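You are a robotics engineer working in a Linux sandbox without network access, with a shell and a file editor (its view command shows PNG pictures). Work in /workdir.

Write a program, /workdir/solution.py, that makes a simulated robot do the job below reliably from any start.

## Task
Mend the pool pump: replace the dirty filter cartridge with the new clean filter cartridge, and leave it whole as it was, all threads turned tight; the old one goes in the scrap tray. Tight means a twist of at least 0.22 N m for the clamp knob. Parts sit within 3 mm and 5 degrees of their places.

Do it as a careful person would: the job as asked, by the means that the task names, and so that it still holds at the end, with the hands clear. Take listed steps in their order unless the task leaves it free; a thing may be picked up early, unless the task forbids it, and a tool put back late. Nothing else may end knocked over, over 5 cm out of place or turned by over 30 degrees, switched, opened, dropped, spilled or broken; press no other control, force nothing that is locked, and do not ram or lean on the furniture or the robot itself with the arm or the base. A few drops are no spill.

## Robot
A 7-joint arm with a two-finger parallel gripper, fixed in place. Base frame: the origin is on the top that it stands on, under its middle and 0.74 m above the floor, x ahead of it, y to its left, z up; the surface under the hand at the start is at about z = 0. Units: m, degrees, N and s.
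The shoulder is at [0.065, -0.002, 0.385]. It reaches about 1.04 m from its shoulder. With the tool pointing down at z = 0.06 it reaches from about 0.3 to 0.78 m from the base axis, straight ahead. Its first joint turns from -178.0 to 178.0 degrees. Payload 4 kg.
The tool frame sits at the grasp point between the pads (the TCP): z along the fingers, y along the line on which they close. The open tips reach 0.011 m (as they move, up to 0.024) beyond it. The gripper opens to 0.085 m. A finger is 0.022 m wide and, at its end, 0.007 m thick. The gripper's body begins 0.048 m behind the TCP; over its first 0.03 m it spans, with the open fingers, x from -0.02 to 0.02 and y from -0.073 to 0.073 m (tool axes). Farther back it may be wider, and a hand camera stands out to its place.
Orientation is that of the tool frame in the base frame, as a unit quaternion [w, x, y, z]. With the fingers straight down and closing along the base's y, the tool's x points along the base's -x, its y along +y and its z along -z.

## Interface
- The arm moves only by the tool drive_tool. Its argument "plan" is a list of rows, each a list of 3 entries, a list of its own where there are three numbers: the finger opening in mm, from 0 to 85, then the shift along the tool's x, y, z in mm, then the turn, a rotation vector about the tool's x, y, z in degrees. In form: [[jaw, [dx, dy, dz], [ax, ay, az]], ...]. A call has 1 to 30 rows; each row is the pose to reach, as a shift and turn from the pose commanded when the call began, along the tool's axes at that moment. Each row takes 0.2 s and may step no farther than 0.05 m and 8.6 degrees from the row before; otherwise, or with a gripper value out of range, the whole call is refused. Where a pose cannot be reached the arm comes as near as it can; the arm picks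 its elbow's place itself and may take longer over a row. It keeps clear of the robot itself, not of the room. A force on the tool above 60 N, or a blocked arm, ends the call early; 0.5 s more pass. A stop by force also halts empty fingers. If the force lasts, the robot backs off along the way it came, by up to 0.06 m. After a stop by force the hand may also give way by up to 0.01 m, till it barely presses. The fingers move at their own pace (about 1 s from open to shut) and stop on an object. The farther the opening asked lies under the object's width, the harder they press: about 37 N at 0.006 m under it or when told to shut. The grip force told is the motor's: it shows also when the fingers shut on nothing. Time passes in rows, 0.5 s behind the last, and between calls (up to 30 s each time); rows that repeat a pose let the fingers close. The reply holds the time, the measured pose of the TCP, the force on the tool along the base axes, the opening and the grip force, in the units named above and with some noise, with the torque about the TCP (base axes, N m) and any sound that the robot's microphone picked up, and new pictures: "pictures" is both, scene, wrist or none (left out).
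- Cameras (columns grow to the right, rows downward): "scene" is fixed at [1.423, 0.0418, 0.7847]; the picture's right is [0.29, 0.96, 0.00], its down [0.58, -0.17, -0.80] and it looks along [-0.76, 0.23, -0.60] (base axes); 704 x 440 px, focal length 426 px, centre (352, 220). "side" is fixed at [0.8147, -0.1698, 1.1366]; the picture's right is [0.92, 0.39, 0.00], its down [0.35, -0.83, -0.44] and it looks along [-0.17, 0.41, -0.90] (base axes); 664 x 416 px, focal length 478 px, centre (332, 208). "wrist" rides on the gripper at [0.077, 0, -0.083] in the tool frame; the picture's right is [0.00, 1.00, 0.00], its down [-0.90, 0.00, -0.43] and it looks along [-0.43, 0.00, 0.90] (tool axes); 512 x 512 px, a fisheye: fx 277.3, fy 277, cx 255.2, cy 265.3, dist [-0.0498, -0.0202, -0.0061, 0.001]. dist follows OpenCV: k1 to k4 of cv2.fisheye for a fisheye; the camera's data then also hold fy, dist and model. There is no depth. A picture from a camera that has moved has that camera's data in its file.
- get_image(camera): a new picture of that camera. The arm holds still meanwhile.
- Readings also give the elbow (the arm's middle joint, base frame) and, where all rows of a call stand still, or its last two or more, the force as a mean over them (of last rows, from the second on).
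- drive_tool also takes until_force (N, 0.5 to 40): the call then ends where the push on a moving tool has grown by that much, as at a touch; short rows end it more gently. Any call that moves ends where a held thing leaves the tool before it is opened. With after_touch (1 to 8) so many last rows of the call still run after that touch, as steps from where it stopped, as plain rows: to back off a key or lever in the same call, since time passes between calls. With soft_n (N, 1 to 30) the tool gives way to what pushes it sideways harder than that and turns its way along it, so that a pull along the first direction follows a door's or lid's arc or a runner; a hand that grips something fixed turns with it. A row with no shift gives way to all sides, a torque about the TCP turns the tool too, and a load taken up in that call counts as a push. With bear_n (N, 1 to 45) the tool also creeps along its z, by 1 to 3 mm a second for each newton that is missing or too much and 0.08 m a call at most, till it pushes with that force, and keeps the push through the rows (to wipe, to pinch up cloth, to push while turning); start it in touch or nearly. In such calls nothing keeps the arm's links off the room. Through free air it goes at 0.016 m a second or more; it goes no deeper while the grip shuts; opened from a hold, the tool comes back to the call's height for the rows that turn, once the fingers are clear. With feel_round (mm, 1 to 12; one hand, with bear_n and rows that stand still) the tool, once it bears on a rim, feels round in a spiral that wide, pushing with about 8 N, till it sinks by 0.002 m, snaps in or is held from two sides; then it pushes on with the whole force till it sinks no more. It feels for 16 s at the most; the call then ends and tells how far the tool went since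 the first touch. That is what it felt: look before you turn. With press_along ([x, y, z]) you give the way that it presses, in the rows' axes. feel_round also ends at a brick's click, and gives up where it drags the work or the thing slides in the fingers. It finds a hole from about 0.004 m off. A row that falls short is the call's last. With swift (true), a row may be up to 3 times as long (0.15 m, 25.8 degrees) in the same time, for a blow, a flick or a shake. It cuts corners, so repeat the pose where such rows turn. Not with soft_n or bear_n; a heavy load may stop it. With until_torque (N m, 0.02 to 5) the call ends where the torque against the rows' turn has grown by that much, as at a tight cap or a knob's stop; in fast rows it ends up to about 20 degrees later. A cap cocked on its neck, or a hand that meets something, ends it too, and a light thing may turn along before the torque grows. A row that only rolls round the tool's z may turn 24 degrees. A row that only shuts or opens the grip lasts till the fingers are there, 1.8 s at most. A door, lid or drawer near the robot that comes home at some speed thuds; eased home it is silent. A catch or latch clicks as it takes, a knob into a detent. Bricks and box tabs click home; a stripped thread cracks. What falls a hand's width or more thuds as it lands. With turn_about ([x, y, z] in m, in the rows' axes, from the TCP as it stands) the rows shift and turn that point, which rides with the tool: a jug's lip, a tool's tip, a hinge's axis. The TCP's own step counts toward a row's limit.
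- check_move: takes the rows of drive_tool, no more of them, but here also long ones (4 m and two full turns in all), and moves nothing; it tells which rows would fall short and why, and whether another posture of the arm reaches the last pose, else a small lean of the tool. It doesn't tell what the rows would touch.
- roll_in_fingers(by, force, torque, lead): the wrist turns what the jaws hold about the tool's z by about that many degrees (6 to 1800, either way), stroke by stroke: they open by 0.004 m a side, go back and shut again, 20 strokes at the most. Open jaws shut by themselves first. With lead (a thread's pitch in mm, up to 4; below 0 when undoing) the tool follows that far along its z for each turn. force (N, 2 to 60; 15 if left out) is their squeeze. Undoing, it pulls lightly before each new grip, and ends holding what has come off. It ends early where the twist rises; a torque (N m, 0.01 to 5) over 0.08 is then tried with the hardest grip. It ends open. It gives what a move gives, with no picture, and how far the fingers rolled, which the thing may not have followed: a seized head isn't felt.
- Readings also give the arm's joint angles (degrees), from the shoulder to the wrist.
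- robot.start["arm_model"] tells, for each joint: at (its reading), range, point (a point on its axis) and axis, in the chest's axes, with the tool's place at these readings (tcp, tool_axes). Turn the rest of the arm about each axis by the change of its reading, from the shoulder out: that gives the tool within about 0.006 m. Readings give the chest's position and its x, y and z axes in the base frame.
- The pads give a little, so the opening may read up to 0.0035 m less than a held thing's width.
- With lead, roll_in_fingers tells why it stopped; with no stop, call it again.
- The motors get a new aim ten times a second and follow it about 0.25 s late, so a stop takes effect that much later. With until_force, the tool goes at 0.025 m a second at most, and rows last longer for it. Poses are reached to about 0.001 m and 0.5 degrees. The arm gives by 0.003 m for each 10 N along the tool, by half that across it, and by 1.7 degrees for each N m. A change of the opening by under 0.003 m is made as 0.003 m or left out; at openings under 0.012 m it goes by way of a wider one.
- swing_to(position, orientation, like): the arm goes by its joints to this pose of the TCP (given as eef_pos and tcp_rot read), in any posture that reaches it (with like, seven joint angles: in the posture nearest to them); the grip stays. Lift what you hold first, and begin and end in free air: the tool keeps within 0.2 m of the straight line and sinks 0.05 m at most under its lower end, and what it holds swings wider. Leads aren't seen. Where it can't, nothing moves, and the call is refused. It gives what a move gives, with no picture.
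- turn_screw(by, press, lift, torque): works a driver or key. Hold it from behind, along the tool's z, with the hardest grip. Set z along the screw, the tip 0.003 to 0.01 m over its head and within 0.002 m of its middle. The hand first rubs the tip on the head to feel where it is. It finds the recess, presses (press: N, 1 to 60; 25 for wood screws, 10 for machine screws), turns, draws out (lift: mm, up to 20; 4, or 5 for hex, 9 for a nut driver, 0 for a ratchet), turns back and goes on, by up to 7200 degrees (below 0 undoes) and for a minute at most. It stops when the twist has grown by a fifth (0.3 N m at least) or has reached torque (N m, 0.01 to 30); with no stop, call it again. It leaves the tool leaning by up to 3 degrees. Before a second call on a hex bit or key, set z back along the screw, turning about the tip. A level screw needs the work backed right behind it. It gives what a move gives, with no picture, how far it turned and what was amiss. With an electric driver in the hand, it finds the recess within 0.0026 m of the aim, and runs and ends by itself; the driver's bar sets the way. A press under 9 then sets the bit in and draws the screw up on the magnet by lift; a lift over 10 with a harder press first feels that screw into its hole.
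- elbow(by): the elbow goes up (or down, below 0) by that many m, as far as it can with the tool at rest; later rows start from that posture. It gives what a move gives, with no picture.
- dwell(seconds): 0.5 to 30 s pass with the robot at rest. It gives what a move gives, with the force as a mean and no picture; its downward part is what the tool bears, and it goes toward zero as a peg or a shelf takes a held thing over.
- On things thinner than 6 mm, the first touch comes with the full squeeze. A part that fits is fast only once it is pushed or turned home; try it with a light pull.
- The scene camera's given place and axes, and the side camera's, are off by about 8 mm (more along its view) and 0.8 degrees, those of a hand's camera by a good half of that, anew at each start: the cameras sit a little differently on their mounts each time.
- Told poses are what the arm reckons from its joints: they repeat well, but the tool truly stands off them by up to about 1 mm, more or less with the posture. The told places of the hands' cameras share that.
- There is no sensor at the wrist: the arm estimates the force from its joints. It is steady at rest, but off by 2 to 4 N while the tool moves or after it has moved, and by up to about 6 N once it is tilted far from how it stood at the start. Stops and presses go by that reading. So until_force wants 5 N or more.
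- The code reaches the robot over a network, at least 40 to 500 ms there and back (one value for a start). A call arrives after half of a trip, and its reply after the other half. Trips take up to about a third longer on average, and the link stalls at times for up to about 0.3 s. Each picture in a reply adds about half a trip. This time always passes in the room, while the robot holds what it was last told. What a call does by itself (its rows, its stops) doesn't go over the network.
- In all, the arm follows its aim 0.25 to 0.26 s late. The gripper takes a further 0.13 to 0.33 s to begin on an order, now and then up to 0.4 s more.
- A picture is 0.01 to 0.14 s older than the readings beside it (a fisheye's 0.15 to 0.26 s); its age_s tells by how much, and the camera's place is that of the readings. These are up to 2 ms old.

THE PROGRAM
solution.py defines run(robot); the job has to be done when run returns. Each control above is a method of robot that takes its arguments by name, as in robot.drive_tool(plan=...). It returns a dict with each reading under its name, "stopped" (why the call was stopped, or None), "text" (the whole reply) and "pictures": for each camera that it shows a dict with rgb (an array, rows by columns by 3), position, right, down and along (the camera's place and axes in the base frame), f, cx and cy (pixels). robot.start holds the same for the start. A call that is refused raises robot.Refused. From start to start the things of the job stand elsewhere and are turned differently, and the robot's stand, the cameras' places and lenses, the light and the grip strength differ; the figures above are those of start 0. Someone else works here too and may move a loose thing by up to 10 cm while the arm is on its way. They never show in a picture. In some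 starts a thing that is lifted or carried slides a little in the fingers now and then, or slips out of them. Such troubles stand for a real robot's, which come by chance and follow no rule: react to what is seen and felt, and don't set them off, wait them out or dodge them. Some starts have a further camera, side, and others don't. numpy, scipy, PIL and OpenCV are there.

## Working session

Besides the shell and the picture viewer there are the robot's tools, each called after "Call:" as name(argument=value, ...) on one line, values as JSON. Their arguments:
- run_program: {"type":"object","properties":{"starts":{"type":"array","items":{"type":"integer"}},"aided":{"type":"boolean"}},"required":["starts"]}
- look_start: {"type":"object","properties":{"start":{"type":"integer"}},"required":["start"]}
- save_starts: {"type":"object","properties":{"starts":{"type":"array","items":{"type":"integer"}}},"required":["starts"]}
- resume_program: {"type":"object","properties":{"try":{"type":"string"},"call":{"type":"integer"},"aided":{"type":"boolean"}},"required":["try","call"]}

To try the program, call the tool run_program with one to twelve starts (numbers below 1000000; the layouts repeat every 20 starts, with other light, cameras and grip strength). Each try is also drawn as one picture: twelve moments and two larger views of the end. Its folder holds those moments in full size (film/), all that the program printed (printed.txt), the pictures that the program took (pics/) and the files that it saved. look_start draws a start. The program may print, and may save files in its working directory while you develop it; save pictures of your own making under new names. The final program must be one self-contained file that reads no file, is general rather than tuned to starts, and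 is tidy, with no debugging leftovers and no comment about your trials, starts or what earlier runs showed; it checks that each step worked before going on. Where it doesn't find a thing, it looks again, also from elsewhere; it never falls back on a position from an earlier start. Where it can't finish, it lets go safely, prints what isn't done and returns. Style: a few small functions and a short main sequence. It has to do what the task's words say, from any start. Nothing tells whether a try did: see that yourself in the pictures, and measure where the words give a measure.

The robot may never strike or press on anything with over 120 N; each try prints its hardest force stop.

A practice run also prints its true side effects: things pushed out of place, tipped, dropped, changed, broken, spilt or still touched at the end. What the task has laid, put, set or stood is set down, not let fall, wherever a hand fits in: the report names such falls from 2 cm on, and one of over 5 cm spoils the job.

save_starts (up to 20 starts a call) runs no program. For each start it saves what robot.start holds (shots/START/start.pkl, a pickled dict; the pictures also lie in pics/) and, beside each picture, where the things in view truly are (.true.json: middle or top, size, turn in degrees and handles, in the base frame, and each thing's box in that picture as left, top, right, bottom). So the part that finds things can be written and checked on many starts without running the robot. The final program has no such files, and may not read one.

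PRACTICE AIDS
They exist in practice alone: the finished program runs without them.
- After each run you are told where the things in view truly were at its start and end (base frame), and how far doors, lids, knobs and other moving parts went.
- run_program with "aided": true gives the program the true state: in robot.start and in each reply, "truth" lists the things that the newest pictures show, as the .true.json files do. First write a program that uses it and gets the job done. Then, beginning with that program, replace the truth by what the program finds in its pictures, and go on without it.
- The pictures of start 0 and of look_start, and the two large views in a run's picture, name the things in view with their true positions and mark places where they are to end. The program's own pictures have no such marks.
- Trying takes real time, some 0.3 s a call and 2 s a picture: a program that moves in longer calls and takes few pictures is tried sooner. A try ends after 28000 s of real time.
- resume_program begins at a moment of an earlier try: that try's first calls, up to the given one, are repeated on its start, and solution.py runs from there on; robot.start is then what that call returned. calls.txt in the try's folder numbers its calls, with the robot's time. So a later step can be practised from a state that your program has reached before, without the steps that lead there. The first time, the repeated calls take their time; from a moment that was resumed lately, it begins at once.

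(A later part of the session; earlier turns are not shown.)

Call:
run_program(starts=[0,1,13,17,22,6], aided=true)

```text
start 0: the program ran to its end; ended at 70 s after 46 calls; force stops 0; side effects: pool filter is still touched; picture: runs/015_start0/film.png
truly, at the start (base frame, m): clean filter cartridge middle [0.834, 0.209, 0.048], turned -107.0 degrees; filter dome middle [0.5, 0.275, 0.103], turned 0.0 degrees; clamp knob middle [0.5, 0.275, 0.172], turned 0.0 degrees; dirty filter cartridge middle [0.5, 0.275, 0.078], turned 0.0 degrees; scrap dish top [0.24, 0.275, 0.004], turned 0.0 degrees
truly, at the end (base frame, m): clean filter cartridge middle [0.489, 0.095, 0.269], turned -101.0 degrees; filter dome middle [0.5, 0.275, 0.103], turned 0.0 degrees; clamp knob middle [0.5, 0.275, 0.172], turned 0.0 degrees; dirty filter cartridge middle [0.5, 0.275, 0.078], turned 0.0 degrees; scrap dish top [0.24, 0.275, 0.004], turned 0.0 degrees; pool pump middle [0.554, 0.275, 0.086], turned 0.0 degrees; scrap tray middle [0.24, 0.275, 0.018], turned 0.0 degrees
69s Traceback (most recent call last):
  File "solution.py", line 827, in run
    try: _run(robot)
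         ~~~~^^^^^^^
  File "solution.py", line 856, in _run
    try: p=b.find(part); b.pick(part,p,tilt_for(p)); _drop(b,spot,rng,62); break
                                                     ~~~~~^^^^^^^^^^^^^^^
  File "solution.py", line 837, in _drop
    h=b.hand; turn=rng.uniform(-100,100); h.travel(at(goal,TRAVEL),turn,0.); goal=goal-.045*towards(heading(goal)+turn); h.go(at(goal,TRAVEL),turn,tilt); h.go(at(goal,.125 if h.held is DOME else .1),step=.01,until_force=6); h.open(); h.robot.dwell(seconds=3); h.go(at(goal,TRAVEL)); h.go(at(goal,TRAVEL),0.,0.)
                                                                                                                                                          ~~~~^^^^^^^^^^^^^^^^^^^^^^^^^^^^^^^^^^^^^^^^^^^^^^^^^^^^^^^^^^^^^^^^
  File "solution.py", line 840, in _g
    try: return _go(s,goal,turn,tilt,**k)
                ~~~^^^^^^^^^^^^^^^^^^^^^^
  File "solution.py", line 369, in go
    return self.drive([(polar(r, angle, z), tool_axes(angle + turn, tilt))
           ~~~~~~~~~~^^^^^^^^^^^^^^^^^^^^^^^^^^^^^^^^^^^^^^^^^^^^^^^^^^^^^
                       for r, angle, z, turn, tilt in np.linspace(here, there, rows + 1)[1:]], **limits)
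                       ^^^^^^^^^^^^^^^^^^^^^^^^^^^^^^^^^^^^^^^^^^^^^^^^^^^^^^^^^^^^^^^^^^^^^^^^^^^^^^^^^
  File "solution.py", line 347, in drive
    stopped = self.read(self.robot.drive_tool(plan=plan, **limits)) or ""
                        ~~~~~~~~~~~~~~~~~~~~~^^^^^^^^^^^^^^^^^^^^^
           ~~~~~~~~~~~~^^
Refused: row 1 steps farther than a row can; nothing moved

end 69s feels 0

start 1: the program ran to its end; ended at 543 s after 334 calls; force stops 0; side effects: none; picture: runs/015_start1/film.png
truly, at the start (base frame, m): clean filter cartridge middle [0.749, -0.273, 0.048], turned 111.0 degrees; filter dome middle [0.513, -0.124, 0.103], turned -45.0 degrees; clamp knob middle [0.513, -0.124, 0.172], turned -45.0 degrees; dirty filter cartridge middle [0.513, -0.124, 0.078], turned -45.0 degrees; scrap dish top [0.329, 0.06, 0.004], turned -45.0 degrees
truly, at the end (base frame, m): clean filter cartridge middle [0.389, -0.227, 0.048], turned -49.0 degrees; filter dome middle [0.417, -0.369, 0.058], turned 128.0 degrees; clamp knob middle [0.632, 0.001, 0.012], turned -55.0 degrees; dirty filter cartridge middle [0.512, -0.124, 0.078], turned -45.0 degrees; scrap dish top [0.329, 0.06, 0.004], turned -45.0 degrees; pool pump middle [0.55, -0.162, 0.086], turned -45.0 degrees
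79s dropped clean filter cartridge {'centre': [0.587, -0.001, 0.027], 'tilt': 90, 'yaw': 73.0}
110s The clean cartridge has fallen over.
125s the fingers did not close on the clean cartridge
163s The clean cartridge has fallen over.
212s found [ 389.5 -226.8    0. ] {'centre': [0.389, -0.227, 0.048], 'tilt': 0, 'yaw': -49.0}
365s Setback: the arm did not get where it was sent.
431s dropped filter dome {'centre': [0.509, 0.06, 0.045], 'tilt': 90, 'yaw': -118.0}
498s The filter dome has fallen over.
543s found [ 416.8 -369.2    0. ] {'centre': [0.417, -0.369, 0.058], 'tilt': 0, 'yaw': 128.0}
end 543s feels 0

start 13: the program ran to its end; ended at 115 s after 95 calls; force stops 0; side effects: none; picture: runs/015_start13/film.png
truly, at the start (base frame, m): clean filter cartridge middle [0.283, 0.154, 0.048], turned -146.0 degrees; filter dome middle [0.275, 0.5, 0.103], turned -90.0 degrees; clamp knob middle [0.275, 0.5, 0.172], turned -90.0 degrees; dirty filter cartridge middle [0.275, 0.5, 0.078], turned -90.0 degrees; scrap dish top [0.275, 0.76, 0.004], turned -90.0 degrees; leaflet middle [0.526, 0.225, 0.133], turned -87.0 degrees
truly, at the end (base frame, m): clean filter cartridge middle [0.058, 0.446, 0.027], turned 144.0 degrees; filter dome middle [0.275, 0.5, 0.103], turned -90.0 degrees; clamp knob middle [0.275, 0.5, 0.172], turned -90.0 degrees; dirty filter cartridge middle [0.275, 0.5, 0.078], turned -90.0 degrees; scrap dish top [0.275, 0.76, 0.004], turned -90.0 degrees; pool pump middle [0.275, 0.446, 0.086], turned -90.0 degrees; scrap tray middle [0.275, 0.76, 0.018], turned -90.0 degrees
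g the hand: the arm did not get where it was sent.
101s While freeing the hand: the arm did not get where it was sent.
102s Setback: the arm did not get where it was sent.
103s While freeing the hand: the arm did not get where it was sent.
104s While freeing the hand: the arm did not get where it was sent.
104s While freeing the hand: the arm did not get where it was sent.
105s Setback: the arm did not get where it was sent.
106s While freeing the hand: the arm did not get where it was sent.
107s While freeing the hand: the arm did not get where it was sent.
108s While freeing the hand: the arm did not get where it was sent.
108s Setback: the arm did not get where it was sent.
109s While freeing the hand: the arm did not get where it was sent.
110s While freeing the hand: the arm did not get where it was sent.
111s While freeing the hand: the arm did not get where it was sent.
112s Setback: the arm did not get where it was sent.
112s While freeing the hand: the arm did not get where it was sent.
113s While freeing the hand: the arm did not get where it was sent.
114s While freeing the hand: the arm did not get where it was sent.
115s Traceback (most recent call last):
  File "solution.py", line 827, in run
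    try: _run(robot)
         ~~~~^^^^^^^
  File "solution.py", line 854, in _run
    b.look_down_on(b.pump,SURVEY); spot=b.bare_spot()
    ~~~~~~~~~~~~~~^^^^^^^^^^^^^^^
  File "solution.py", line 445, in look_down_on
    self.hand.travel(stand, tilt=None if self.hand.held else tilt_for(stand))
    ~~~~~~~~~~~~~~~~^^^^^^^^^^^^^^^^^^^^^^^^^^^^^^^^^^^^^^^^^^^^^^^^^^^^^^^^^
  File "solution.py", line 378, in travel
    self.rise()
    ~~~~~~~~~^^
  File "solution.py", line 374, in rise
    self.go(at(self.aim, TRAVEL), step=.025)
    ~~~~~~~^^^^^^^^^^^^^^^^^^^^^^^^^^^^^^^^^
  File "solution.py", line 840, in _g
    try: return _go(s,goal,turn,tilt,**k)
                ~~~^^^^^^^^^^^^^^^^^^^^^^
  File "solution.py", line 369, in go
    return self.drive([(polar(r, angle, z), tool_axes(angle + turn, tilt))
           ~~~~~~~~~~^^^^^^^^^^^^^^^^^^^^^^^^^^^^^^^^^^^^^^^^^^^^^^^^^^^^^
                       for r, angle, z, turn, tilt in np.linspace(here, there, rows + 1)[1:]], **limits)
                       ^^^^^^^^^^^^^^^^^^^^^^^^^^^^^^^^^^^^^^^^^^^^^^^^^^^^^^^^^^^^^^^^^^^^^^^^^^^^^^^^^
  File "solution.py", line 357, in drive
    raise Setback("the arm did not get where it was sent")
<run_path>.Setback: the arm did not get where it was sent

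end 115s feels 0

start 17: the program ran to its end; ended at 70 s after 53 calls; force stops 0; side effects: pool filter on the floor; picture: runs/015_start17/film.png
truly, at the start (base frame, m): clean filter cartridge middle [0.775, 0.236, 0.048], turned 70.0 degrees; filter dome middle [0.4, 0.275, 0.103], turned 0.0 degrees; clamp knob middle [0.4, 0.275, 0.172], turned 0.0 degrees; dirty filter cartridge middle [0.4, 0.275, 0.078], turned 0.0 degrees; scrap dish top [0.14, 0.275, 0.004], turned 0.0 degrees; pool pump middle [0.454, 0.275, 0.086], turned 0.0 degrees
truly, at the end (base frame, m): clean filter cartridge middle [0.883, -0.783, -0.713], turned 173.0 degrees; filter dome middle [0.4, 0.275, 0.103], turned 0.0 degrees; clamp knob middle [0.4, 0.275, 0.172], turned 0.0 degrees; dirty filter cartridge middle [0.4, 0.275, 0.078], turned 0.0 degrees; scrap dish top [0.14, 0.275, 0.004], turned 0.0 degrees; pool pump middle [0.454, 0.275, 0.086], turned 0.0 degrees; scrap tray middle [0.14, 0.275, 0.018], turned 0.0 degrees
69s dropped clean filter cartridge {'centre': [0.877, -0.782, -0.713], 'tilt': 90, 'yaw': 173.0}
69s Traceback (most recent call last):
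  File "solution.py", line 827, in run
    try: _run(robot)
         ~~~~^^^^^^^
  File "solution.py", line 860, in _run
    try: p=b.find(part); print('found',_f(p),_truth(b,name)); break
           ~~~~~~^^^^^^
  File "solution.py", line 466, in find
    place = locate(self.look_down_on(guess), shape, guess, .13)
                   ~~~~~~~~~~~~~~~~~^^^^^^^
  File "solution.py", line 445, in look_down_on
    self.hand.travel(stand, tilt=None if self.hand.held else tilt_for(stand))
    ~~~~~~~~~~~~~~~~^^^^^^^^^^^^^^^^^^^^^^^^^^^^^^^^^^^^^^^^^^^^^^^^^^^^^^^^^
  File "solution.py", line 379, in travel
    self.go(goal, turn, tilt)
    ~~~~~~~^^^^^^^^^^^^^^^^^^
  File "solution.py", line 840, in _g
    try: return _go(s,goal,turn,tilt,**k)
                ~~~^^^^^^^^^^^^^^^^^^^^^^
  File "solution.py", line 369, in go
    return self.drive([(polar(r, angle, z), tool_axes(angle + turn, tilt))
           ~~~~~~~~~~^^^^^^^^^^^^^^^^^^^^^^^^^^^^^^^^^^^^^^^^^^^^^^^^^^^^^
                       for r, angle, z, turn, tilt in np.linspace(here, there, rows + 1)[1:]], **limits)
                       ^^^^^^^^^^^^^^^^^^^^^^^^^^^^^^^^^^^^^^^^^^^^^^^^^^^^^^^^^^^^^^^^^^^^^^^^^^^^^^^^^
  File "solution.py", line 347, in drive
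    stopped = self.read(self.robot.drive_tool(plan=plan, **limits)) or ""
                        ~~~~~~~~~~~~~~~~~~~~~^^^^^^^^^^^^^^^^^^^^^
           ~~~~~~~~~~~~^^
Refused: row 1 steps farther than a row can; nothing moved

end 69s feels 0

start 22: the program ran to its end; ended at 606 s after 371 calls; force stops 0; side effects: none; picture: runs/015_start22/film.png
truly, at the start (base frame, m): clean filter cartridge middle [0.51, -0.364, 0.048], turned 171.0 degrees; filter dome middle [0.477, -0.088, 0.103], turned -45.0 degrees; clamp knob middle [0.477, -0.088, 0.172], turned -45.0 degrees; dirty filter cartridge middle [0.477, -0.088, 0.078], turned -45.0 degrees; scrap dish top [0.293, 0.096, 0.004], turned -45.0 degrees; scrap tray middle [0.293, 0.096, 0.018], turned -45.0 degrees; pool pump middle [0.515, -0.126, 0.086], turned -45.0 degrees
truly, at the end (base frame, m): clean filter cartridge middle [0.428, -0.272, 0.048], turned -52.0 degrees; filter dome middle [0.502, -0.411, 0.058], turned 105.0 degrees; clamp knob middle [0.536, 0.096, 0.012], turned -79.0 degrees; dirty filter cartridge middle [0.477, -0.088, 0.078], turned -45.0 degrees; scrap dish top [0.293, 0.096, 0.004], turned -45.0 degrees; pool pump middle [0.515, -0.126, 0.086], turned -45.0 degrees
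82s dropped clean filter cartridge {'centre': [0.609, 0.041, 0.027], 'tilt': 90, 'yaw': -1.0}
124s The clean cartridge has fallen over.
175s the arm did not get where it was sent
177s While freeing the hand: the arm did not get where it was sent.
178s While freeing the hand: the arm did not get where it was sent.
178s While freeing the hand: the arm did not get where it was sent.
179s the arm did not get where it was sent
180s While freeing the hand: the arm did not get where it was sent.
181s While freeing the hand: the arm did not get where it was sent.
182s While freeing the hand: the arm did not get where it was sent.
182s Setback: the arm did not get where it was sent.
183s While freeing the hand: the arm did not get where it was sent.
184s While freeing the hand: the arm did not get where it was sent.
185s While freeing the hand: the arm did not get where it was sent.
186s Setback: the arm did not get where it was sent.
187s While freeing the hand: the arm did not get where it was sent.
188s While freeing the hand: the arm did not get where it was sent.
188s While freeing the hand: the arm did not get where it was sent.
189s Setback: the arm did not get where it was sent.
190s While freeing the hand: the arm did not get where it was sent.
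191s While freeing the hand: the arm did not get where it was sent.
192s While freeing the hand: the arm did not get where it was sent.
193s Setback: the arm did not get where it was sent.
194s While freeing the hand: the arm did not get where it was sent.
194s While freeing the hand: the arm did not get where it was sent.
195s While freeing the hand: the arm did not get where it was sent.
196s Setback: the arm did not get where it was sent.
197s While freeing the hand: the arm did not get where it was sent.
198s While freeing the hand: the arm did not get where it was sent.
199s While freeing the hand: the arm did not get where it was sent.
378s dropped filter dome {'centre': [0.292, -0.184, 0.045], 'tilt': 90, 'yaw': -169.0}
448s The filter dome has fallen over.
486s the filter dome slipped out of the fingers
554s The filter dome has fallen over.
605s found [ 502.1 -412.4    0. ] {'centre': [0.502, -0.411, 0.058], 'tilt': 0, 'yaw': 105.0}
end 605s feels 0

start 6: the program ran to its end; ended at 520 s after 284 calls; force stops 0; side effects: none; picture: runs/015_start6/film.png
truly, at the start (base frame, m): clean filter cartridge middle [0.309, 0.206, 0.048], turned -172.0 degrees; filter dome middle [0.275, 0.5, 0.103], turned -90.0 degrees; clamp knob middle [0.275, 0.5, 0.172], turned -90.0 degrees; dirty filter cartridge middle [0.275, 0.5, 0.078], turned -90.0 degrees; scrap dish top [0.275, 0.76, 0.004], turned -90.0 degrees; leaflet middle [0.522, 0.145, 0.133], turned -87.0 degrees
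truly, at the end (base frame, m): clean filter cartridge middle [0.053, 0.325, 0.048], turned 166.0 degrees; filter dome middle [0.014, 0.629, 0.058], turned -164.0 degrees; clamp knob middle [0.1, 0.499, 0.012], turned -131.0 degrees; dirty filter cartridge middle [0.275, 0.5, 0.078], turned -90.0 degrees; scrap dish top [0.275, 0.76, 0.004], turned -90.0 degrees; scrap tray middle [0.275, 0.76, 0.018], turned -90.0 degrees; pool pump middle [0.275, 0.446, 0.086], turned -90.0 degrees
101s dropped clean filter cartridge {'centre': [0.066, 0.478, 0.027], 'tilt': 90, 'yaw': 110.0}
137s The clean cartridge has fallen over.
189s found [ 52.7 326.1   0. ] {'centre': [0.053, 0.325, 0.048], 'tilt': 0, 'yaw': 166.0}
379s dropped filter dome {'centre': [0.441, 0.453, 0.045], 'tilt': 90, 'yaw': -71.0}
468s The filter dome has fallen over.
519s found [ 17.2 629.5   0. ] {'centre': [0.014, 0.629, 0.058], 'tilt': 0, 'yaw': -164.0}
end 519s feels 0
```

```bash
cd /workdir && for s in 22 1; do echo "=== $s"; grep -v "fit v\|locate \|roll\|open " runs/015_start$s/trace.txt | cut -c1-220 | awk '$1>65' | head -70; done
```

```text
=== 22
  72.5 STOP stopped in row 18: the force on the tool changed by as much as was ask [0.4943, 0.0594, 0.1477] [1.8, -1.6, 1.7]
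  72.5   go [493.7  59.  100. ] turn 60 tilt 62 err [ 0.6  0.4 47.7] ang 0.0 [-68.8, 81.8, -59.6, 115.8, 3.7, 18.7, 102.9] w 53.9
  74.0 SOUND heard: thud
  79.4   go [493.7  59.  312. ] turn 60 tilt 62 err [-1.3 -1.3  0.2] ang 0.4 [-74.3, 63.4, -74.8, 116.7, -5.1, 29.7, 91.1] w 85.1
  82.5   go [493.7  59.  312. ] turn 0 tilt 0 err [-0.4 -0.9  0.6] ang 0.4 [-1.2, 23.2, -12.0, 95.9, 5.1, 61.3, -4.6] w 85.1
  82.5 PRINT dropped clean filter cartridge {'centre': [0.609, 0.041, 0.027], 'tilt': 90, 'yaw': -1.0}
  84.2   go [426.9  83.8 312. ] turn 0 tilt 0 err [-1.2 -1.4 -0.2] ang 0.6 [0.7, 15.7, -14.6, 107.5, 4.6, 56.8, -4.3] w 85.1
  87.2   go [396.6 -71.  312. ] turn 0 tilt 0 err [-0.6 -1.4 -0.3] ang 0.9 [-16.1, 11.3, -3.6, 112.9, 0.0, 55.5, 0.8] w 85.1
  90.4   go [531.7 -68.2 312. ] turn 0 tilt 0 err [ 0.5 -0.4  0.1] ang 0.5 [-11.4, 27.5, -4.1, 88.3, 1.6, 64.1, -0.9] w 85.1
  93.2   go [469.  -86.3 400. ] turn 0 tilt 0 err [-0.2 -0.8  0.4] ang 0.7 [-14.7, 15.6, -2.9, 89.2, 0.4, 74.9, 0.3] w 85.1
  96.6   go [ 664.7 -127.6  400. ] turn 0 tilt 0 err [-0.1  0.4 -1.2] ang 0.3 [-12.5, 46.6, -0.9, 37.2, 0.3, 96.3, 0.0] w 85.1
 100.9   go [ 371.  -279.2  400. ] turn 0 tilt 0 err [-0.3 -0.6 -1.8] ang 0.7 [-36.6, 15.7, 8.0, 89.5, -2.9, 74.9, 3.2] w 85.1
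 106.4   go [457.3 129.8 400. ] turn 0 tilt 0 err [-0.4 -0.9  2.5] ang 0.4 [3.3, 16.7, -19.2, 88.4, 5.3, 75.7, -5.0] w 85.1
 110.3   go [322.2 -55.3 400. ] turn 0 tilt 0 err [-0.5 -1.  -0.2] ang 0.6 [-17.5, -4.3, -4.1, 111.9, -0.9, 72.3, 2.0] w 85.1
 111.6 locate_lying v23 clean cartridge [476.8 -87.9   0. ] 0.48 0.17  -> None 
 115.1   go [469.  -86.3 400. ] turn 0 tilt 0 err [ 0.4  0.9 -0.7] ang 0.5 [-15.2, 15.9, -3.8, 89.1, 0.5, 75.0, -0.2] w 85.1
 116.2 locate_lying v24 clean cartridge [476.8 -87.9   0. ] 0.48 0.17  -> ([608.8  47.1  27. ],90) 
 119.4   go [527.1  40.  312. ] turn 0 tilt 0 err [-0.   0.4  1.4] ang 0.6 [-3.1, 26.9, -11.5, 89.8, 5.5, 63.6, -4.5] w 85.1
 120.5 locate_lying v25 clean cartridge [608.8  47.1  27. ] 0.04 0.35  -> ([607.8  41.1  27. ],88) 
 123.0   go [526.   34.9 312. ] turn 0 tilt 0 err [0.3 0.2 0.4] ang 0.6 [-3.7, 26.8, -11.4, 90.2, 5.3, 63.3, -4.3] w 85.1
 124.1 locate_lying v26 clean cartridge [607.8  41.1  27. ] 0.04 0.35  -> ([607.8  42.1  27. ],90) 
 124.1 PRINT The clean cartridge has fallen over.
 128.3   go [396.6 -71.  400. ] turn 0 tilt 0 err [ 1.1  0.5 -1.5] ang 0.3 [-17.0, 6.2, -5.2, 101.4, 0.3, 72.2, -0.2] w 85.1
 129.4 bare_strip   -> ([ 436.8 -277.9    0. ],0) 
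 135.2   go [607.8   2.6 312. ] turn 90 tilt 0 err [-0.2 -0.2  0.7] ang 0.6 [-12.9, 38.5, -23.9, 72.2, 14.9, 71.9, 79.4] w 73.3
 156.2 STOP stopped in row 8: the force on the tool changed by as much as was aske [0.4389, -0.276, 0.0315] [1.3, 0.4, 2.7]
 160.3   go [ 430.4 -273.2   28. ] turn -0 tilt 45 err [-0.6 -0.1  0.8] ang 0.4 [-41.2, 71.3, -5.1, 138.5, -1.3, -74.3, 5.9] w 69.3
 163.7   go [ 430.4 -273.2  135. ] turn -0 tilt 45 err [-0.4  0.  -0.1] ang 0.4 [-41.3, 49.4, -6.1, 144.6, -3.1, -58.5, 5.4] w 51.9
 167.5   go [ 430.4 -273.2  135. ] turn -0 tilt -45 err [-0.4 -0.4  0.2] ang 0.3 [-34.6, 73.6, 6.1, 45.0, -4.4, 106.8, 2.5] w 51.9
 168.4   go [ 430.4 -273.2  120. ] turn -0 tilt -45 err [-0.4 -0.2  0.8] ang 0.3 [-34.6, 74.7, 6.1, 45.1, -4.5, 105.5, 2.5] w 51.9
 170.9 STOP stopped in row 8: the force on the tool changed by as much as was aske [0.4297, -0.2736, 0.0932] [-0.7, -0.3, 6.2]
 170.9   go [ 430.4 -273.2   89. ] turn -0 tilt -45 err [-0.7 -0.4  4.2] ang 0.0 [-34.6, 77.5, 6.0, 44.0, -4.6, 103.9, 2.5] w 51.9
 174.6   go [ 429.7 -273.6  312. ] turn -0 tilt -45 err [ -0.1  -0.2 -47.2] ang 0.0 [-36.0, 62.8, 2.9, 43.9, -2.2, 117.5, 1.2] w 78.3
 174.6 PRINT the arm did not get where it was sent
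 176.7   go [ 429.6 -273.8  312. ] turn -0 tilt -45 err [  0.   -1.  -43.8] ang 0.0 [-36.1, 62.0, 2.9, 44.4, -2.1, 117.0, 1.2] w 85.1
 176.7 PRINT While freeing the hand: the arm did not get where it was sent.
 177.5   go [ 429.6 -274.8  312. ] turn -0 tilt -45 err [  0.    0.4 -42.1] ang 0.0 [-37.2, 62.0, -0.8, 44.2, 0.1, 117.2, -0.4] w 85.1
 177.5 PRINT While freeing the hand: the arm did not get where it was sent.
 178.4   go [ 429.6 -274.4  312. ] turn -0 tilt -45 err [  0.1  -0.3 -40.8] ang 0.0 [-37.2, 61.9, -0.8, 44.1, 0.1, 117.4, -0.4] w 85.1
 178.4 PRINT While freeing the hand: the arm did not get where it was sent.
 179.2   go [ 429.7 -274.7  312. ] turn -0 tilt -45 err [ -1.    0.4 -39.8] ang 0.0 [-37.3, 61.7, -0.8, 44.4, 0.1, 117.3, -0.4] w 85.1
 179.2 PRINT the arm did not get where it was sent
 180.0   go [ 428.7 -274.3  312. ] turn -0 tilt -45 err [  0.    1.  -38.9] ang 0.0 [-37.2, 61.6, -0.8, 44.6, 0.1, 117.3, -0.4] w 85.1
 180.0 PRINT While freeing the hand: the arm did not get where it was sent.
 180.9   go [ 428.7 -273.3  312. ] turn -0 tilt -45 err [  0.1   0.1 -37.8] ang 0.0 [-37.2, 61.5, -0.8, 44.5, 0.1, 117.4, -0.4] w 85.1
 180.9 PRINT While freeing the hand: the arm did not get where it was sent.
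 181.7   go [ 428.8 -273.2  312. ] turn -0 tilt -45 err [ -1.   -0.2 -36.9] ang 0.0 [-37.3, 61.3, -0.8, 44.7, 0.1, 117.4, -0.4] w 85.1
 181.7 PRINT While freeing the hand: the arm did not get where it was sent.
 181.7 ==== STEP remove_knob
 182.5   go [ 427.8 -273.4  312. ] turn 0 tilt -45 err [ -0.3   0.5 -36.5] ang 0.0 [-37.1, 61.2, -0.8, 45.0, 0.4, 117.3, 0.0] w 85.1
 182.5 PRINT Setback: the arm did not get where it was sent.
 183.4   go [ 427.5 -272.9  312. ] turn 0 tilt -45 err [ -0.3  -0.2 -35.3] ang 0.0 [-37.1, 61.2, -0.8, 44.8, 0.4, 117.5, 0.0] w 85.1
 183.4 PRINT While freeing the hand: the arm did not get where it was sent.
 184.2   go [ 427.2 -273.1  312. ] turn 0 tilt -45 err [  0.4  -0.1 -31.8] ang 0.0 [-35.1, 60.5, 4.8, 45.2, -2.7, 117.4, 2.2] w 85.1
 184.2 PRINT While freeing the hand: the arm did not get where it was sent.
 185.1   go [ 427.6 -273.2  312. ] turn 0 tilt -45 err [  0.9  -0.7 -28.8] ang 0.0 [-35.3, 60.3, 4.7, 44.9, -2.8, 117.6, 2.3] w 85.1
 185.1 PRINT While freeing the hand: the arm did not get where it was sent.
 185.9   go [ 428.5 -273.9  312. ] turn 0 tilt -45 err [ -0.7   0.2 -28.1] ang 0.0 [-36.9, 60.2, -0.4, 45.1, 0.2, 117.4, 0.1] w 85.1
 185.9 PRINT Setback: the arm did not get where it was sent.
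 186.8   go [ 427.8 -273.7  312. ] turn 0 tilt -45 err [  0.    0.  -28.1] ang 0.0 [-36.9, 60.2, -0.3, 45.1, 0.1, 117.5, 0.1] w 85.1
 186.8 PRINT While freeing the hand: the arm did not get where it was sent.
 187.6   go [ 427.8 -273.7  312. ] turn 0 tilt -45 err [  0.    0.2 -27.2] ang 0.0 [-36.9, 60.1, -0.3, 45.0, 0.1, 117.6, 0.1] w 85.1
 187.6 PRINT While freeing the hand: the arm did not get where it was sent.
 188.5   go [ 427.8 -273.5  312. ] turn 0 tilt -45 err [ -0.7   0.5 -26.3] ang 0.0 [-36.9, 59.9, -0.3, 45.3, 0.1, 117.5, 0.1] w 85.1
 188.5 PRINT While freeing the hand: the arm did not get where it was sent.
 189.3   go [ 427.1 -273.   312. ] turn 0 tilt -45 err [ -0.1   0.1 -26.6] ang 0.0 [-36.9, 59.9, -0.3, 45.3, 0.1, 117.5, 0.1] w 85.1
 189.3 PRINT Setback: the arm did not get where it was sent.
 190.2   go [ 427.  -272.9  312. ] turn 0 tilt -45 err [ -0.8   1.  -25.5] ang 0.0 [-36.9, 59.6, -0.3, 45.9, 0.1, 117.3, 0.1] w 85.1
 190.2 PRINT While freeing the hand: the arm did not get where it was sent.
 191.0   go [ 426.2 -271.9  312. ] turn 0 tilt -45 err [  0.1  -0.1 -25.5] ang 0.0 [-36.9, 59.6, -0.3, 45.8, 0.1, 117.3, 0.1] w 85.1
=== 1
  68.8   go [578.8  19.8 100. ] turn -12 tilt 62 err [ 0.   0.4 -0.2] ang 0.2 [36.3, 73.8, 25.2, 136.3, -19.1, -75.7, -36.7] w 52.5
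  75.9   go [578.8  19.8 312. ] turn -12 tilt 62 err [-0.4  0.2  0.3] ang 0.2 [44.7, 29.8, 39.6, 141.4, -10.8, -42.8, -17.5] w 85.1
  78.7   go [578.8  19.8 312. ] turn 0 tilt 0 err [ 0.  -0.1  0.7] ang 0.2 [4.7, 32.6, 4.7, 79.2, -3.0, 68.3, 2.5] w 85.1
  78.7 PRINT dropped clean filter cartridge {'centre': [0.587, -0.001, 0.027], 'tilt': 90, 'yaw': 73.0}
  79.9   go [540.9   9.4 312. ] turn 0 tilt 0 err [-0.5  0.1 -0.1] ang 0.3 [4.1, 27.9, 4.9, 87.7, -2.8, 64.6, 2.8] w 85.1
  82.6   go [ 433.8 -102.4  312. ] turn 0 tilt 0 err [-0.5 -0.  -0.8] ang 0.4 [-7.2, 16.4, 11.0, 106.0, -4.0, 57.7, 4.7] w 85.1
  85.1   go [ 463.2 -110.4  400. ] turn 0 tilt 0 err [0.2 0.6 0.3] ang 0.2 [-6.8, 15.6, 11.4, 89.4, -3.1, 75.3, 3.1] w 85.1
  88.1   go [ 656.  -163.2  400. ] turn 0 tilt 0 err [0.7 0.  0.3] ang 0.3 [-12.0, 46.9, 11.2, 36.4, -8.2, 97.4, 3.2] w 85.1
  92.0   go [ 353.9 -297.2  400. ] turn 0 tilt 0 err [-0.6 -0.1 -0.3] ang 0.3 [-28.4, 15.8, 22.8, 90.1, -6.3, 75.1, 6.6] w 85.1
  96.5   go [464.3 106.  400. ] turn 0 tilt 0 err [0.5 0.5 0.2] ang 0.4 [12.0, 15.9, -3.7, 88.9, 1.4, 75.2, -1.0] w 85.1
  99.8   go [318.5 -70.8 400. ] turn 0 tilt 0 err [-0.5 -0.1 -0.4] ang 0.3 [-5.6, -4.8, 9.3, 112.4, 0.7, 72.2, -0.6] w 85.1
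 100.9 locate_lying v22 clean cartridge [ 512.9 -124.     0. ] 0.48 0.17  -> ([581.9  11.   27. ],170) 
 104.4   go [499.9   9.2 312. ] turn 0 tilt 0 err [ 0.4 -0.9  1.1] ang 0.3 [2.9, 23.0, 2.8, 95.4, -1.1, 61.8, 1.4] w 85.1
 105.4 locate_lying v23 clean cartridge [581.9  11.   27. ] 0.04 0.35  -> ([586.9  -3.   27. ],162) 
 108.5   go [504.9  -2.6 312. ] turn 0 tilt 0 err [1.1 0.8 0. ] ang 0.3 [2.0, 23.7, 3.3, 94.5, -1.4, 62.0, 1.4] w 85.1
 109.5 locate_lying v24 clean cartridge [586.9  -3.   27. ] 0.04 0.35  -> ([586.9  -3.   27. ],162) 
 109.5 PRINT The clean cartridge has fallen over.
 112.5   go [ 433.8 -102.4  400. ] turn 0 tilt 0 err [-0.3 -0.5  0.2] ang 0.2 [-7.8, 11.5, 9.7, 94.8, -2.1, 73.8, 2.5] w 85.1
 113.6 bare_strip   -> ([ 392.9 -234.     0. ],-30) 
 117.6   go [549.3   9.2 312. ] turn -19 tilt 0 err [0.4 0.1 0.1] ang 0.3 [5.0, 28.8, 6.4, 86.1, -3.4, 65.1, -15.9] w 73.3
 125.4 PRINT the fingers did not close on the clean cartridge
 132.0   go [540.9   9.4 312. ] turn 0 tilt 0 err [-0.   0.5 -0.7] ang 0.3 [2.2, 27.8, 1.9, 87.9, -0.9, 64.1, 0.8] w 84.8
 135.4   go [ 433.8 -102.4  312. ] turn 0 tilt 0 err [ 0.7  0.5 -0.1] ang 0.2 [-9.4, 16.6, 7.8, 105.4, -2.7, 58.1, 3.1] w 84.8
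 138.7   go [ 463.2 -110.4  400. ] turn 0 tilt 0 err [-0.5 -0.4 -0.1] ang 0.2 [-9.5, 15.5, 8.2, 89.4, -2.3, 75.2, 2.8] w 84.8
 142.4   go [ 656.  -163.2  400. ] turn 0 tilt 0 err [-0.1 -0.7  0.5] ang 0.3 [-12.9, 46.4, 8.5, 37.2, -6.2, 96.6, 2.9] w 84.8
 147.1   go [ 353.9 -297.2  400. ] turn 0 tilt 0 err [ 0.5 -0.2 -0.1] ang 0.3 [-32.0, 15.6, 17.9, 89.8, -4.9, 75.1, 5.1] w 84.8
 151.7   go [464.3 106.  400. ] turn 0 tilt 0 err [-0.3  1.  -0.5] ang 0.1 [8.6, 16.2, -8.0, 88.8, 2.3, 75.3, -2.2] w 84.8
 155.0   go [318.5 -70.8 400. ] turn 0 tilt 0 err [-0.7 -0.2 -0.1] ang 0.4 [-9.8, -4.6, 5.8, 112.2, 0.1, 72.4, 0.3] w 84.8
 156.1 locate_lying v34 clean cartridge [ 512.9 -124.     0. ] 0.48 0.17  -> ([500.9  59.   27. ],120) 
 158.7   go [419.6  48.1 312. ] turn 0 tilt 0 err [ 0.3  0.4 -0.1] ang 0.2 [3.2, 13.9, -5.1, 109.4, 1.3, 56.7, -1.2] w 84.8
 159.7 locate_lying v35 clean cartridge [500.9  59.   27. ] 0.04 0.35  -> ([510.9  35.   27. ],118) 
 162.1   go [429.2  28.6 312. ] turn 0 tilt 0 err [ 0.  -0.7 -0.1] ang 0.2 [1.2, 14.7, -3.6, 108.2, 1.0, 57.1, -0.6] w 84.8
 163.2 locate_lying v36 clean cartridge [510.9  35.   27. ] 0.04 0.35  -> ([510.9  37.   27. ],118) 
 163.2 PRINT The clean cartridge has fallen over.
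 166.2   go [ 433.8 -102.4  400. ] turn 0 tilt 0 err [-0.5 -1.1  0.2] ang 0.4 [-11.3, 11.4, 5.6, 94.8, -1.5, 73.6, 1.9] w 84.8
 167.3 bare_strip   -> ([ 392.9 -234.     0. ],-30) 
 172.6   go [492.4  71.8 312. ] turn -71 tilt 0 err [ 0.4  0.5 -0.5] ang 0.1 [14.7, 22.9, 7.7, 96.0, -3.5, 61.5, -68.0] w 73.0
 192.3 STOP stopped in row 8: the force on the tool changed by as much as was aske [0.3929, -0.2334, 0.0311] [-2.9, -1.1, 2.1]
 195.6   go [ 389.5 -226.8   28. ] turn -30 tilt 45 err [ 0.2 -0.4  0.5] ang 0.5 [-0.2, 71.8, 9.1, 139.8, -35.4, -59.7, -37.2] w 69.1
 199.1   go [ 389.5 -226.8  135. ] turn -30 tilt 45 err [-0.3 -1.9  0.2] ang 0.5 [-27.6, 53.8, -26.4, 145.1, -55.8, -70.7, -1.0] w 51.8
 203.0   go [ 389.5 -226.8  135. ] turn -30 tilt -45 err [ 0.3 -0.4  0.5] ang 0.4 [-69.8, 78.8, -59.9, 69.8, -149.3, -94.4, 129.6] w 51.8
 203.7   go [ 389.5 -226.8  120. ] turn -30 tilt -45 err [ 0.1 -0.7 -0.2] ang 0.2 [-69.6, 80.2, -59.4, 69.5, -148.3, -93.4, 130.0] w 51.8
 206.0 STOP stopped in row 8: the force on the tool changed by as much as was aske [0.3893, -0.228, 0.0951] [-0.4, -0.7, 1.9]
 206.0   go [ 389.5 -226.8   89. ] turn -30 tilt -45 err [-0.2 -1.2  6.1] ang 0.0 [-69.3, 82.6, -58.5, 68.8, -146.9, -92.1, 130.8] w 51.8
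 209.7   go [ 389.3 -228.   312. ] turn -30 tilt -45 err [ 0.3  0.5 -0.1] ang 0.2 [-70.3, 64.4, -66.5, 65.2, -159.1, -109.2, 124.7] w 78.4
 211.7   go [ 389.3 -228.   312. ] turn -30 tilt 0 err [0.3 0.9 0.2] ang 0.4 [-80.4, 37.8, -73.4, 101.5, -141.7, -70.8, 112.2] w 78.4
 211.7 stand_up  clean cartridge [510.9  37.   27. ] 118  -> [ 389.5 -226.8    0. ] 
 211.7 PRINT found [ 389.5 -226.8    0. ] {'centre': [0.389, -0.227, 0.048], 'tilt': 0, 'yaw': -49.0}
 211.7 ==== STEP remove_knob
 213.8   go [ 433.8 -102.4  312. ] turn 0 tilt 0 err [-0.2  0.7  0.1] ang 0.2 [-64.3, 43.1, -83.3, 103.8, -135.5, -75.5, 134.4] w 78.4
 214.9 bare_spot   -> [641.9  -4.    0. ] 
 222.7   go [ 511.9 -124.   184. ] turn -140 tilt 0 err [ 0.   0.4 -0.4] ang 0.4 [-36.9, 42.1, -34.1, 98.9, -149.6, -48.4, 13.8] w 61.4
 237.4   go [ 511.9 -124.   185. ] turn -140 tilt 0 err [-2.  -0.8  0.5] ang 81.9 [-40.0, 43.7, -39.4, 98.6, -145.4, -51.0, -71.7] w 61.4
 252.4   go [ 511.9 -124.   185.9] turn -140 tilt 0 err [-1.8 -0.8  0.1] ang 82.0 [-37.4, 42.1, -34.8, 98.8, -149.3, -49.2, -68.5] w 61.4
 267.3   go [ 511.9 -124.   186.9] turn -140 tilt 0 err [-1.5 -1.4  0.6] ang 82.1 [-38.0, 42.3, -35.9, 98.5, -148.5, -50.0, -69.2] w 60.8
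 282.0   go [ 511.9 -124.   187.9] turn -140 tilt 0 err [-1.4 -0.9  0.8] ang 82.1 [-37.2, 41.8, -34.3, 98.4, -150.3, -49.6, -67.7] w 60.8
 296.2   go [ 511.9 -124.   188.9] turn -140 tilt 0 err [-1.5 -1.2  0.3] ang 81.9 [-37.2, 41.6, -34.4, 98.5, -150.2, -49.5, -67.7] w 61.4
 310.4   go [ 511.9 -124.   189.8] turn -140 tilt 0 err [-2.3 -0.4 -0.2] ang 82.3 [-39.9, 43.0, -39.3, 98.6, -145.9, -51.1, -71.9] w 61.1
 325.0   go [ 511.9 -124.   190.8] turn -140 tilt 0 err [-1.7 -1.1  0.8] ang 82.0 [-39.9, 42.8, -39.1, 98.5, -146.3, -51.2, -71.2] w 61.4
 333.4 STOP stopped in row 4: the force on the tool changed by as much as was aske [0.5114, -0.1242, 0.193] [3.2, 0.9, 0.3]
 340.3   go [ 511.9 -124.   191.5] turn -140 tilt 0 err [-1.4 -0.5  0.6] ang 0.4 [-39.6, 42.7, -38.6, 98.3, -147.0, -51.2, 11.4] w 61.4
 348.1 STOP stopped in row 4: the force on the tool changed by as much as was aske [0.5113, -0.1241, 0.1943] [2.1, 1.8, 0.1]
 355.0   go [ 511.9 -124.   191.5] turn -140 tilt 0 err [-1.7 -0.8  0.3] ang 0.9 [-40.0, 43.0, -39.7, 98.4, -145.7, -51.6, 9.7] w 61.1
 363.6 take_hold  clamp knob [ 510.2 -125.2  179.2]  -> None [ 0.3  0.  23.9]
 363.6 clear_turn  [641.9  -4.   24. ]  -> 45 
 365.3 PRINT Setback: the arm did not get where it was sent.
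 369.3 bare_spot   -> [631.9   1.    0. ] 
 369.3 clear_turn  [631.9   1.   24. ]  -> 0 
 377.2 STOP stopped in row 8: the force on the tool changed by as much as was aske [0.6323, 0.0005, 0.0242] [1.0, -0.7, 2.1]
 378.2 held_place   -> [632.6   0.4   0.6] slide [632.6   0.4   0.3] err [0. 0. 0.]
```

```bash
cd /workdir && for s in 13 17 0; do echo "=== $s"; grep -v "fit v\|locate \|roll\|open " runs/015_start$s/trace.txt | cut -c1-220 | awk '$1>50' | head -22; done; echo; grep "  go\|strip" runs/015_start6/trace.txt | grep "45 err\|strip"
```

```text
=== 13
  54.4 take_hold  clean cartridge [282.6 154.    0. ]  -> None [-0.1 -0.3 96.3]
  62.4   go [ 99.8 500.1 312. ] turn -34 tilt 0 err [ 0.2  0.4 -0.1] ang 0.2 [72.9, 32.4, -20.4, 82.3, 11.7, 67.4, -43.7] w 51.8
  66.7   go [ 71.5 465.2 312. ] turn -34 tilt 62 err [1.1 1.7 0.1] ang 3.5 [88.0, 32.0, -41.8, 132.7, 100.6, 73.0, -151.0] w 51.8
  73.3   go [ 71.5 465.2 100. ] turn -35 tilt 62 err [-3.7 -5.  62.9] ang 0.0 [94.7, 61.7, -35.2, 134.7, 116.2, 90.4, -175.3] w 51.8
  74.7 SOUND heard: thud
  79.1   go [ 71.5 465.2 312. ] turn -35 tilt 62 err [  -3.5   -5.1 -149.2] ang 0.0 [94.7, 61.7, -35.1, 134.8, 116.2, 90.4, -175.3] w 85.3
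  79.1 PRINT the arm did not get where it was sent
  79.9   go [ 68.  460.1 312. ] turn -35 tilt 62 err [   0.     0.  -149.2] ang 0.0 [94.7, 61.7, -35.1, 134.8, 116.2, 90.4, -175.3] w 85.3
  79.9 PRINT While freeing the hand: the arm did not get where it was sent.
  80.8   go [ 68.  460.1 312. ] turn -35 tilt 62 err [   0.     0.  -149.2] ang 0.0 [94.7, 61.7, -35.1, 134.8, 116.2, 90.4, -175.3] w 85.3
  80.8 PRINT While freeing the hand: the arm did not get where it was sent.
  81.6   go [ 68.  460.1 312. ] turn -35 tilt 62 err [   0.     0.  -149.2] ang 0.0 [94.7, 61.7, -35.1, 134.8, 116.2, 90.4, -175.3] w 85.3
  81.6 PRINT While freeing the hand: the arm did not get where it was sent.
  82.4   go [ 68.  460.1 312. ] turn -35 tilt 62 err [   0.     0.  -149.2] ang 0.0 [94.7, 61.7, -35.1, 134.8, 116.2, 90.4, -175.3] w 85.3
  82.4 PRINT the arm did not get where it was sent
  83.2   go [ 68.  460.1 312. ] turn -35 tilt 62 err [   0.     0.  -149.2] ang 0.0 [94.7, 61.7, -35.1, 134.8, 116.2, 90.4, -175.3] w 85.3
  83.2 PRINT While freeing the hand: the arm did not get where it was sent.
  84.0   go [ 68.  460.1 312. ] turn -35 tilt 62 err [   0.     0.  -149.2] ang 0.0 [94.7, 61.7, -35.1, 134.8, 116.2, 90.4, -175.3] w 85.3
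  84.0 PRINT While freeing the hand: the arm did not get where it was sent.
  84.8   go [ 68.  460.1 312. ] turn -35 tilt 62 err [   0.     0.  -149.2] ang 0.0 [94.7, 61.7, -35.1, 134.8, 116.2, 90.4, -175.3] w 85.3
  84.8 PRINT While freeing the hand: the arm did not get where it was sent.
  85.6   go [ 68.  460.1 312. ] turn -35 tilt 62 err [   0.     0.  -149.2] ang 0.0 [94.7, 61.7, -35.1, 134.8, 116.2, 90.4, -175.3] w 85.3
=== 17
  51.3 take_hold  clean cartridge [775.  236.1   0. ]  -> None [-23.4  -0.1  93.6]
  58.2   go [400.3 100.  312. ] turn -40 tilt 0 err [-0.2 -0.5 -0.2] ang 0.3 [15.4, 12.7, -1.1, 110.9, 0.5, 56.3, -40.2] w 53.0
  61.7   go [359.1 118.1 312. ] turn -40 tilt 62 err [ 5.9 -2.1  0.3] ang 0.0 [40.6, 18.6, -36.5, 145.1, 77.0, 67.6, -159.8] w 53.0
  62.8   go [359.1 118.1 100. ] turn -40 tilt 62 err [  5.9  -0.9 211.4] ang 0.0 [32.5, 22.9, -48.6, 144.9, 77.1, 74.4, -162.3] w 53.0
  64.2 SOUND heard: thud
  68.5   go [359.1 118.1 312. ] turn -40 tilt 62 err [ 5.8 -1.1 -0.7] ang 0.0 [28.3, 26.5, -55.8, 144.9, 76.9, 79.7, -164.2] w 85.3
  69.4   go [359.1 118.1 312. ] turn -41 tilt 0 err [ 5.6 -0.8 -0.2] ang 0.0 [22.4, 32.2, -66.8, 145.0, 76.5, 87.9, -166.8] w 85.3
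  69.4 PRINT dropped clean filter cartridge {'centre': [0.877, -0.782, -0.713], 'tilt': 90, 'yaw': 173.0}
  69.4   go [321.6  76.9 312. ] turn 0 tilt 0 err [43.1 40.4 -0.2] ang 0.0 [22.4, 32.2, -66.8, 145.0, 76.5, 87.9, -166.8] w 85.3
  69.4 PRINT Traceback (most recent call last):
  File "solution.py", line 827, in run
    try: _run(robot)
         ~~~~^^^^^^^
  File "solution.py", line 860, in _run
    try: p=b.find(part); print('found',_f(p),_truth(b,name)); break
           ~~~~~~^^^^^^
  File "solution.py", line 466, in find
    place = locate(self.look_down_on(guess), shape, guess, .13)
                   ~~~~~~~~~~~~~~~~~^^^^^^^
  File "solution.py", line 445, in look_down_on
    self.hand.travel(stand, tilt=None if self.hand.held else tilt_for(stand))
    ~~~~~~~~~~~~~~~~^^^^^^^^^^^^^^^^^^^^^^^^^^^^^^^^^^^^^^^^^^^^^^^^^^^^^^^^^
=== 0
  56.3 take_hold  clean cartridge [833.8 209.1   0. ]  -> None [-37.7   0.   88.5]
  64.8   go [500.2  99.8 312. ] turn 6 tilt 0 err [-0.3 -0.4  0. ] ang 0.2 [32.6, 25.7, 29.2, 94.3, -13.5, 63.7, 18.9] w 54.0
  69.3   go [457.6  85.3 312. ] turn 6 tilt 62 err [11.4  3.3  0.8] ang 0.0 [-57.0, 31.4, -83.8, 144.9, -50.6, -33.9, 65.2] w 54.0
  69.3   go [457.6  85.3 100. ] turn 6 tilt 62 err [ 11.4   3.3 212.8] ang 0.0 [-57.0, 31.4, -83.8, 144.9, -50.6, -33.9, 65.2] w 54.0
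  69.3 PRINT Traceback (most recent call last):
  File "solution.py", line 827, in run
    try: _run(robot)
         ~~~~^^^^^^^
  File "solution.py", line 856, in _run
    try: p=b.find(part); b.pick(part,p,tilt_for(p)); _drop(b,spot,rng,62); break
                                                     ~~~~~^^^^^^^^^^^^^^^
  File "solution.py", line 837, in _drop
    h=b.hand; turn=rng.uniform(-100,100); h.travel(at(goal,TRAVEL),turn,0.); goal=goal-.045*towards(heading(goal)+turn); h.go(at(goal,TRAVEL),turn,tilt); h.go(at(goal,.125 if h.held is DOME else .1),step=.01,until_force=
                                                                                                                                                          ~~~~^^^^^^^^^^^^^^^^^^^^^^^^^^^^^^^^^^^^^^^^^^^^^^^^^^^^^^^^^^^^^^
  File "solution.py", line 840, in _g
    try: return _go(s,goal,turn,tilt,**k)
                ~~~^^^^^^^^^^^^^^^^^^^^^^
  File "solution.py", line 369, in go
    return self.drive([(polar(r, angle, z), tool_axes(angle + turn, tilt))
           ~~~~~~~~~~^^^^^^^^^^^^^^^^^^^^^^^^^^^^^^^^^^^^^^^^^^^^^^^^^^^^^
                       for r, angle, z, turn, tilt in np.linspace(here, there, rows + 1)[1:]], **limits)
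                       ^^^^^^^^^^^^^^^^^^^^^^^^^^^^^^^^^^^^^^^^^^^^^^^^^^^^^^^^^^^^^^^^^^^^^^^^^^^^^^^^^

 141.9 bare_strip   -> ([ 45.6 329.8   0. ],60) 
 172.6   go [ 52.7 326.1  28. ] turn 60 tilt 45 err [ 0.1  0.5 -0.2] ang 0.6 [7.6, 93.5, -56.2, 129.8, 102.6, 23.3, 18.1] w 69.0
 176.1   go [ 52.7 326.1 135. ] turn 60 tilt 45 err [-0.9 -0.1  0. ] ang 0.6 [6.5, 79.3, -69.0, 135.3, 80.4, 24.4, 23.2] w 51.9
 179.4   go [ 52.7 326.1 135. ] turn 60 tilt -45 err [-1.1  0.1  0.5] ang 0.6 [88.7, 64.2, -43.7, 99.2, 52.7, 89.4, -9.8] w 51.9
 180.4   go [ 52.7 326.1 120. ] turn 60 tilt -45 err [-0.8 -0.2 -0.3] ang 0.4 [89.1, 65.8, -42.8, 99.1, 53.8, 88.0, -10.4] w 51.9
 182.8   go [ 52.7 326.1  89. ] turn 60 tilt -45 err [-0.7  0.5  5.4] ang 0.0 [89.8, 68.6, -41.3, 98.4, 55.4, 86.0, -11.3] w 51.9
 187.1   go [ 52.  326.6 312. ] turn 60 tilt -45 err [ 0.2 -0.3  0.5] ang 0.2 [84.4, 45.0, -50.9, 94.7, 41.5, 104.8, 2.8] w 78.4
 473.3 bare_strip   -> ([ 25.2 630.    0. ],-90) 
 502.8   go [ 17.2 629.5  46. ] turn -90 tilt 45 err [ 0.  -0.8  0.6] ang 0.3 [108.7, 81.2, -12.7, 46.4, 55.9, 80.1, -132.8] w 53.0
 506.3   go [ 17.2 629.5 155. ] turn -90 tilt 45 err [-0.2 -1.  -0.2] ang 0.6 [107.8, 70.9, -14.6, 49.6, 55.1, 86.4, -128.4] w 37.1
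 509.6   go [ 17.2 629.5 155. ] turn -90 tilt -45 err [ 0.7 -0.2  0.1] ang 0.3 [57.6, 81.1, -58.9, 48.4, 14.8, 74.9, -82.0] w 37.1
 510.6   go [ 17.2 629.5 140. ] turn -90 tilt -45 err [-0.3 -0.6  0.1] ang 0.2 [57.7, 82.1, -58.3, 48.6, 15.0, 73.8, -81.2] w 37.1
 513.0   go [ 17.2 629.5 109. ] turn -90 tilt -45 err [0.3 0.1 7.2] ang 0.0 [58.1, 84.2, -57.5, 47.8, 15.2, 72.8, -79.8] w 36.7
 516.9   go [ 17.5 629.6 312. ] turn -90 tilt -45 err [-0.3 -0.3  1.1] ang 0.4 [59.3, 69.2, -60.7, 42.1, 9.6, 87.6, -89.2] w 62.0
```

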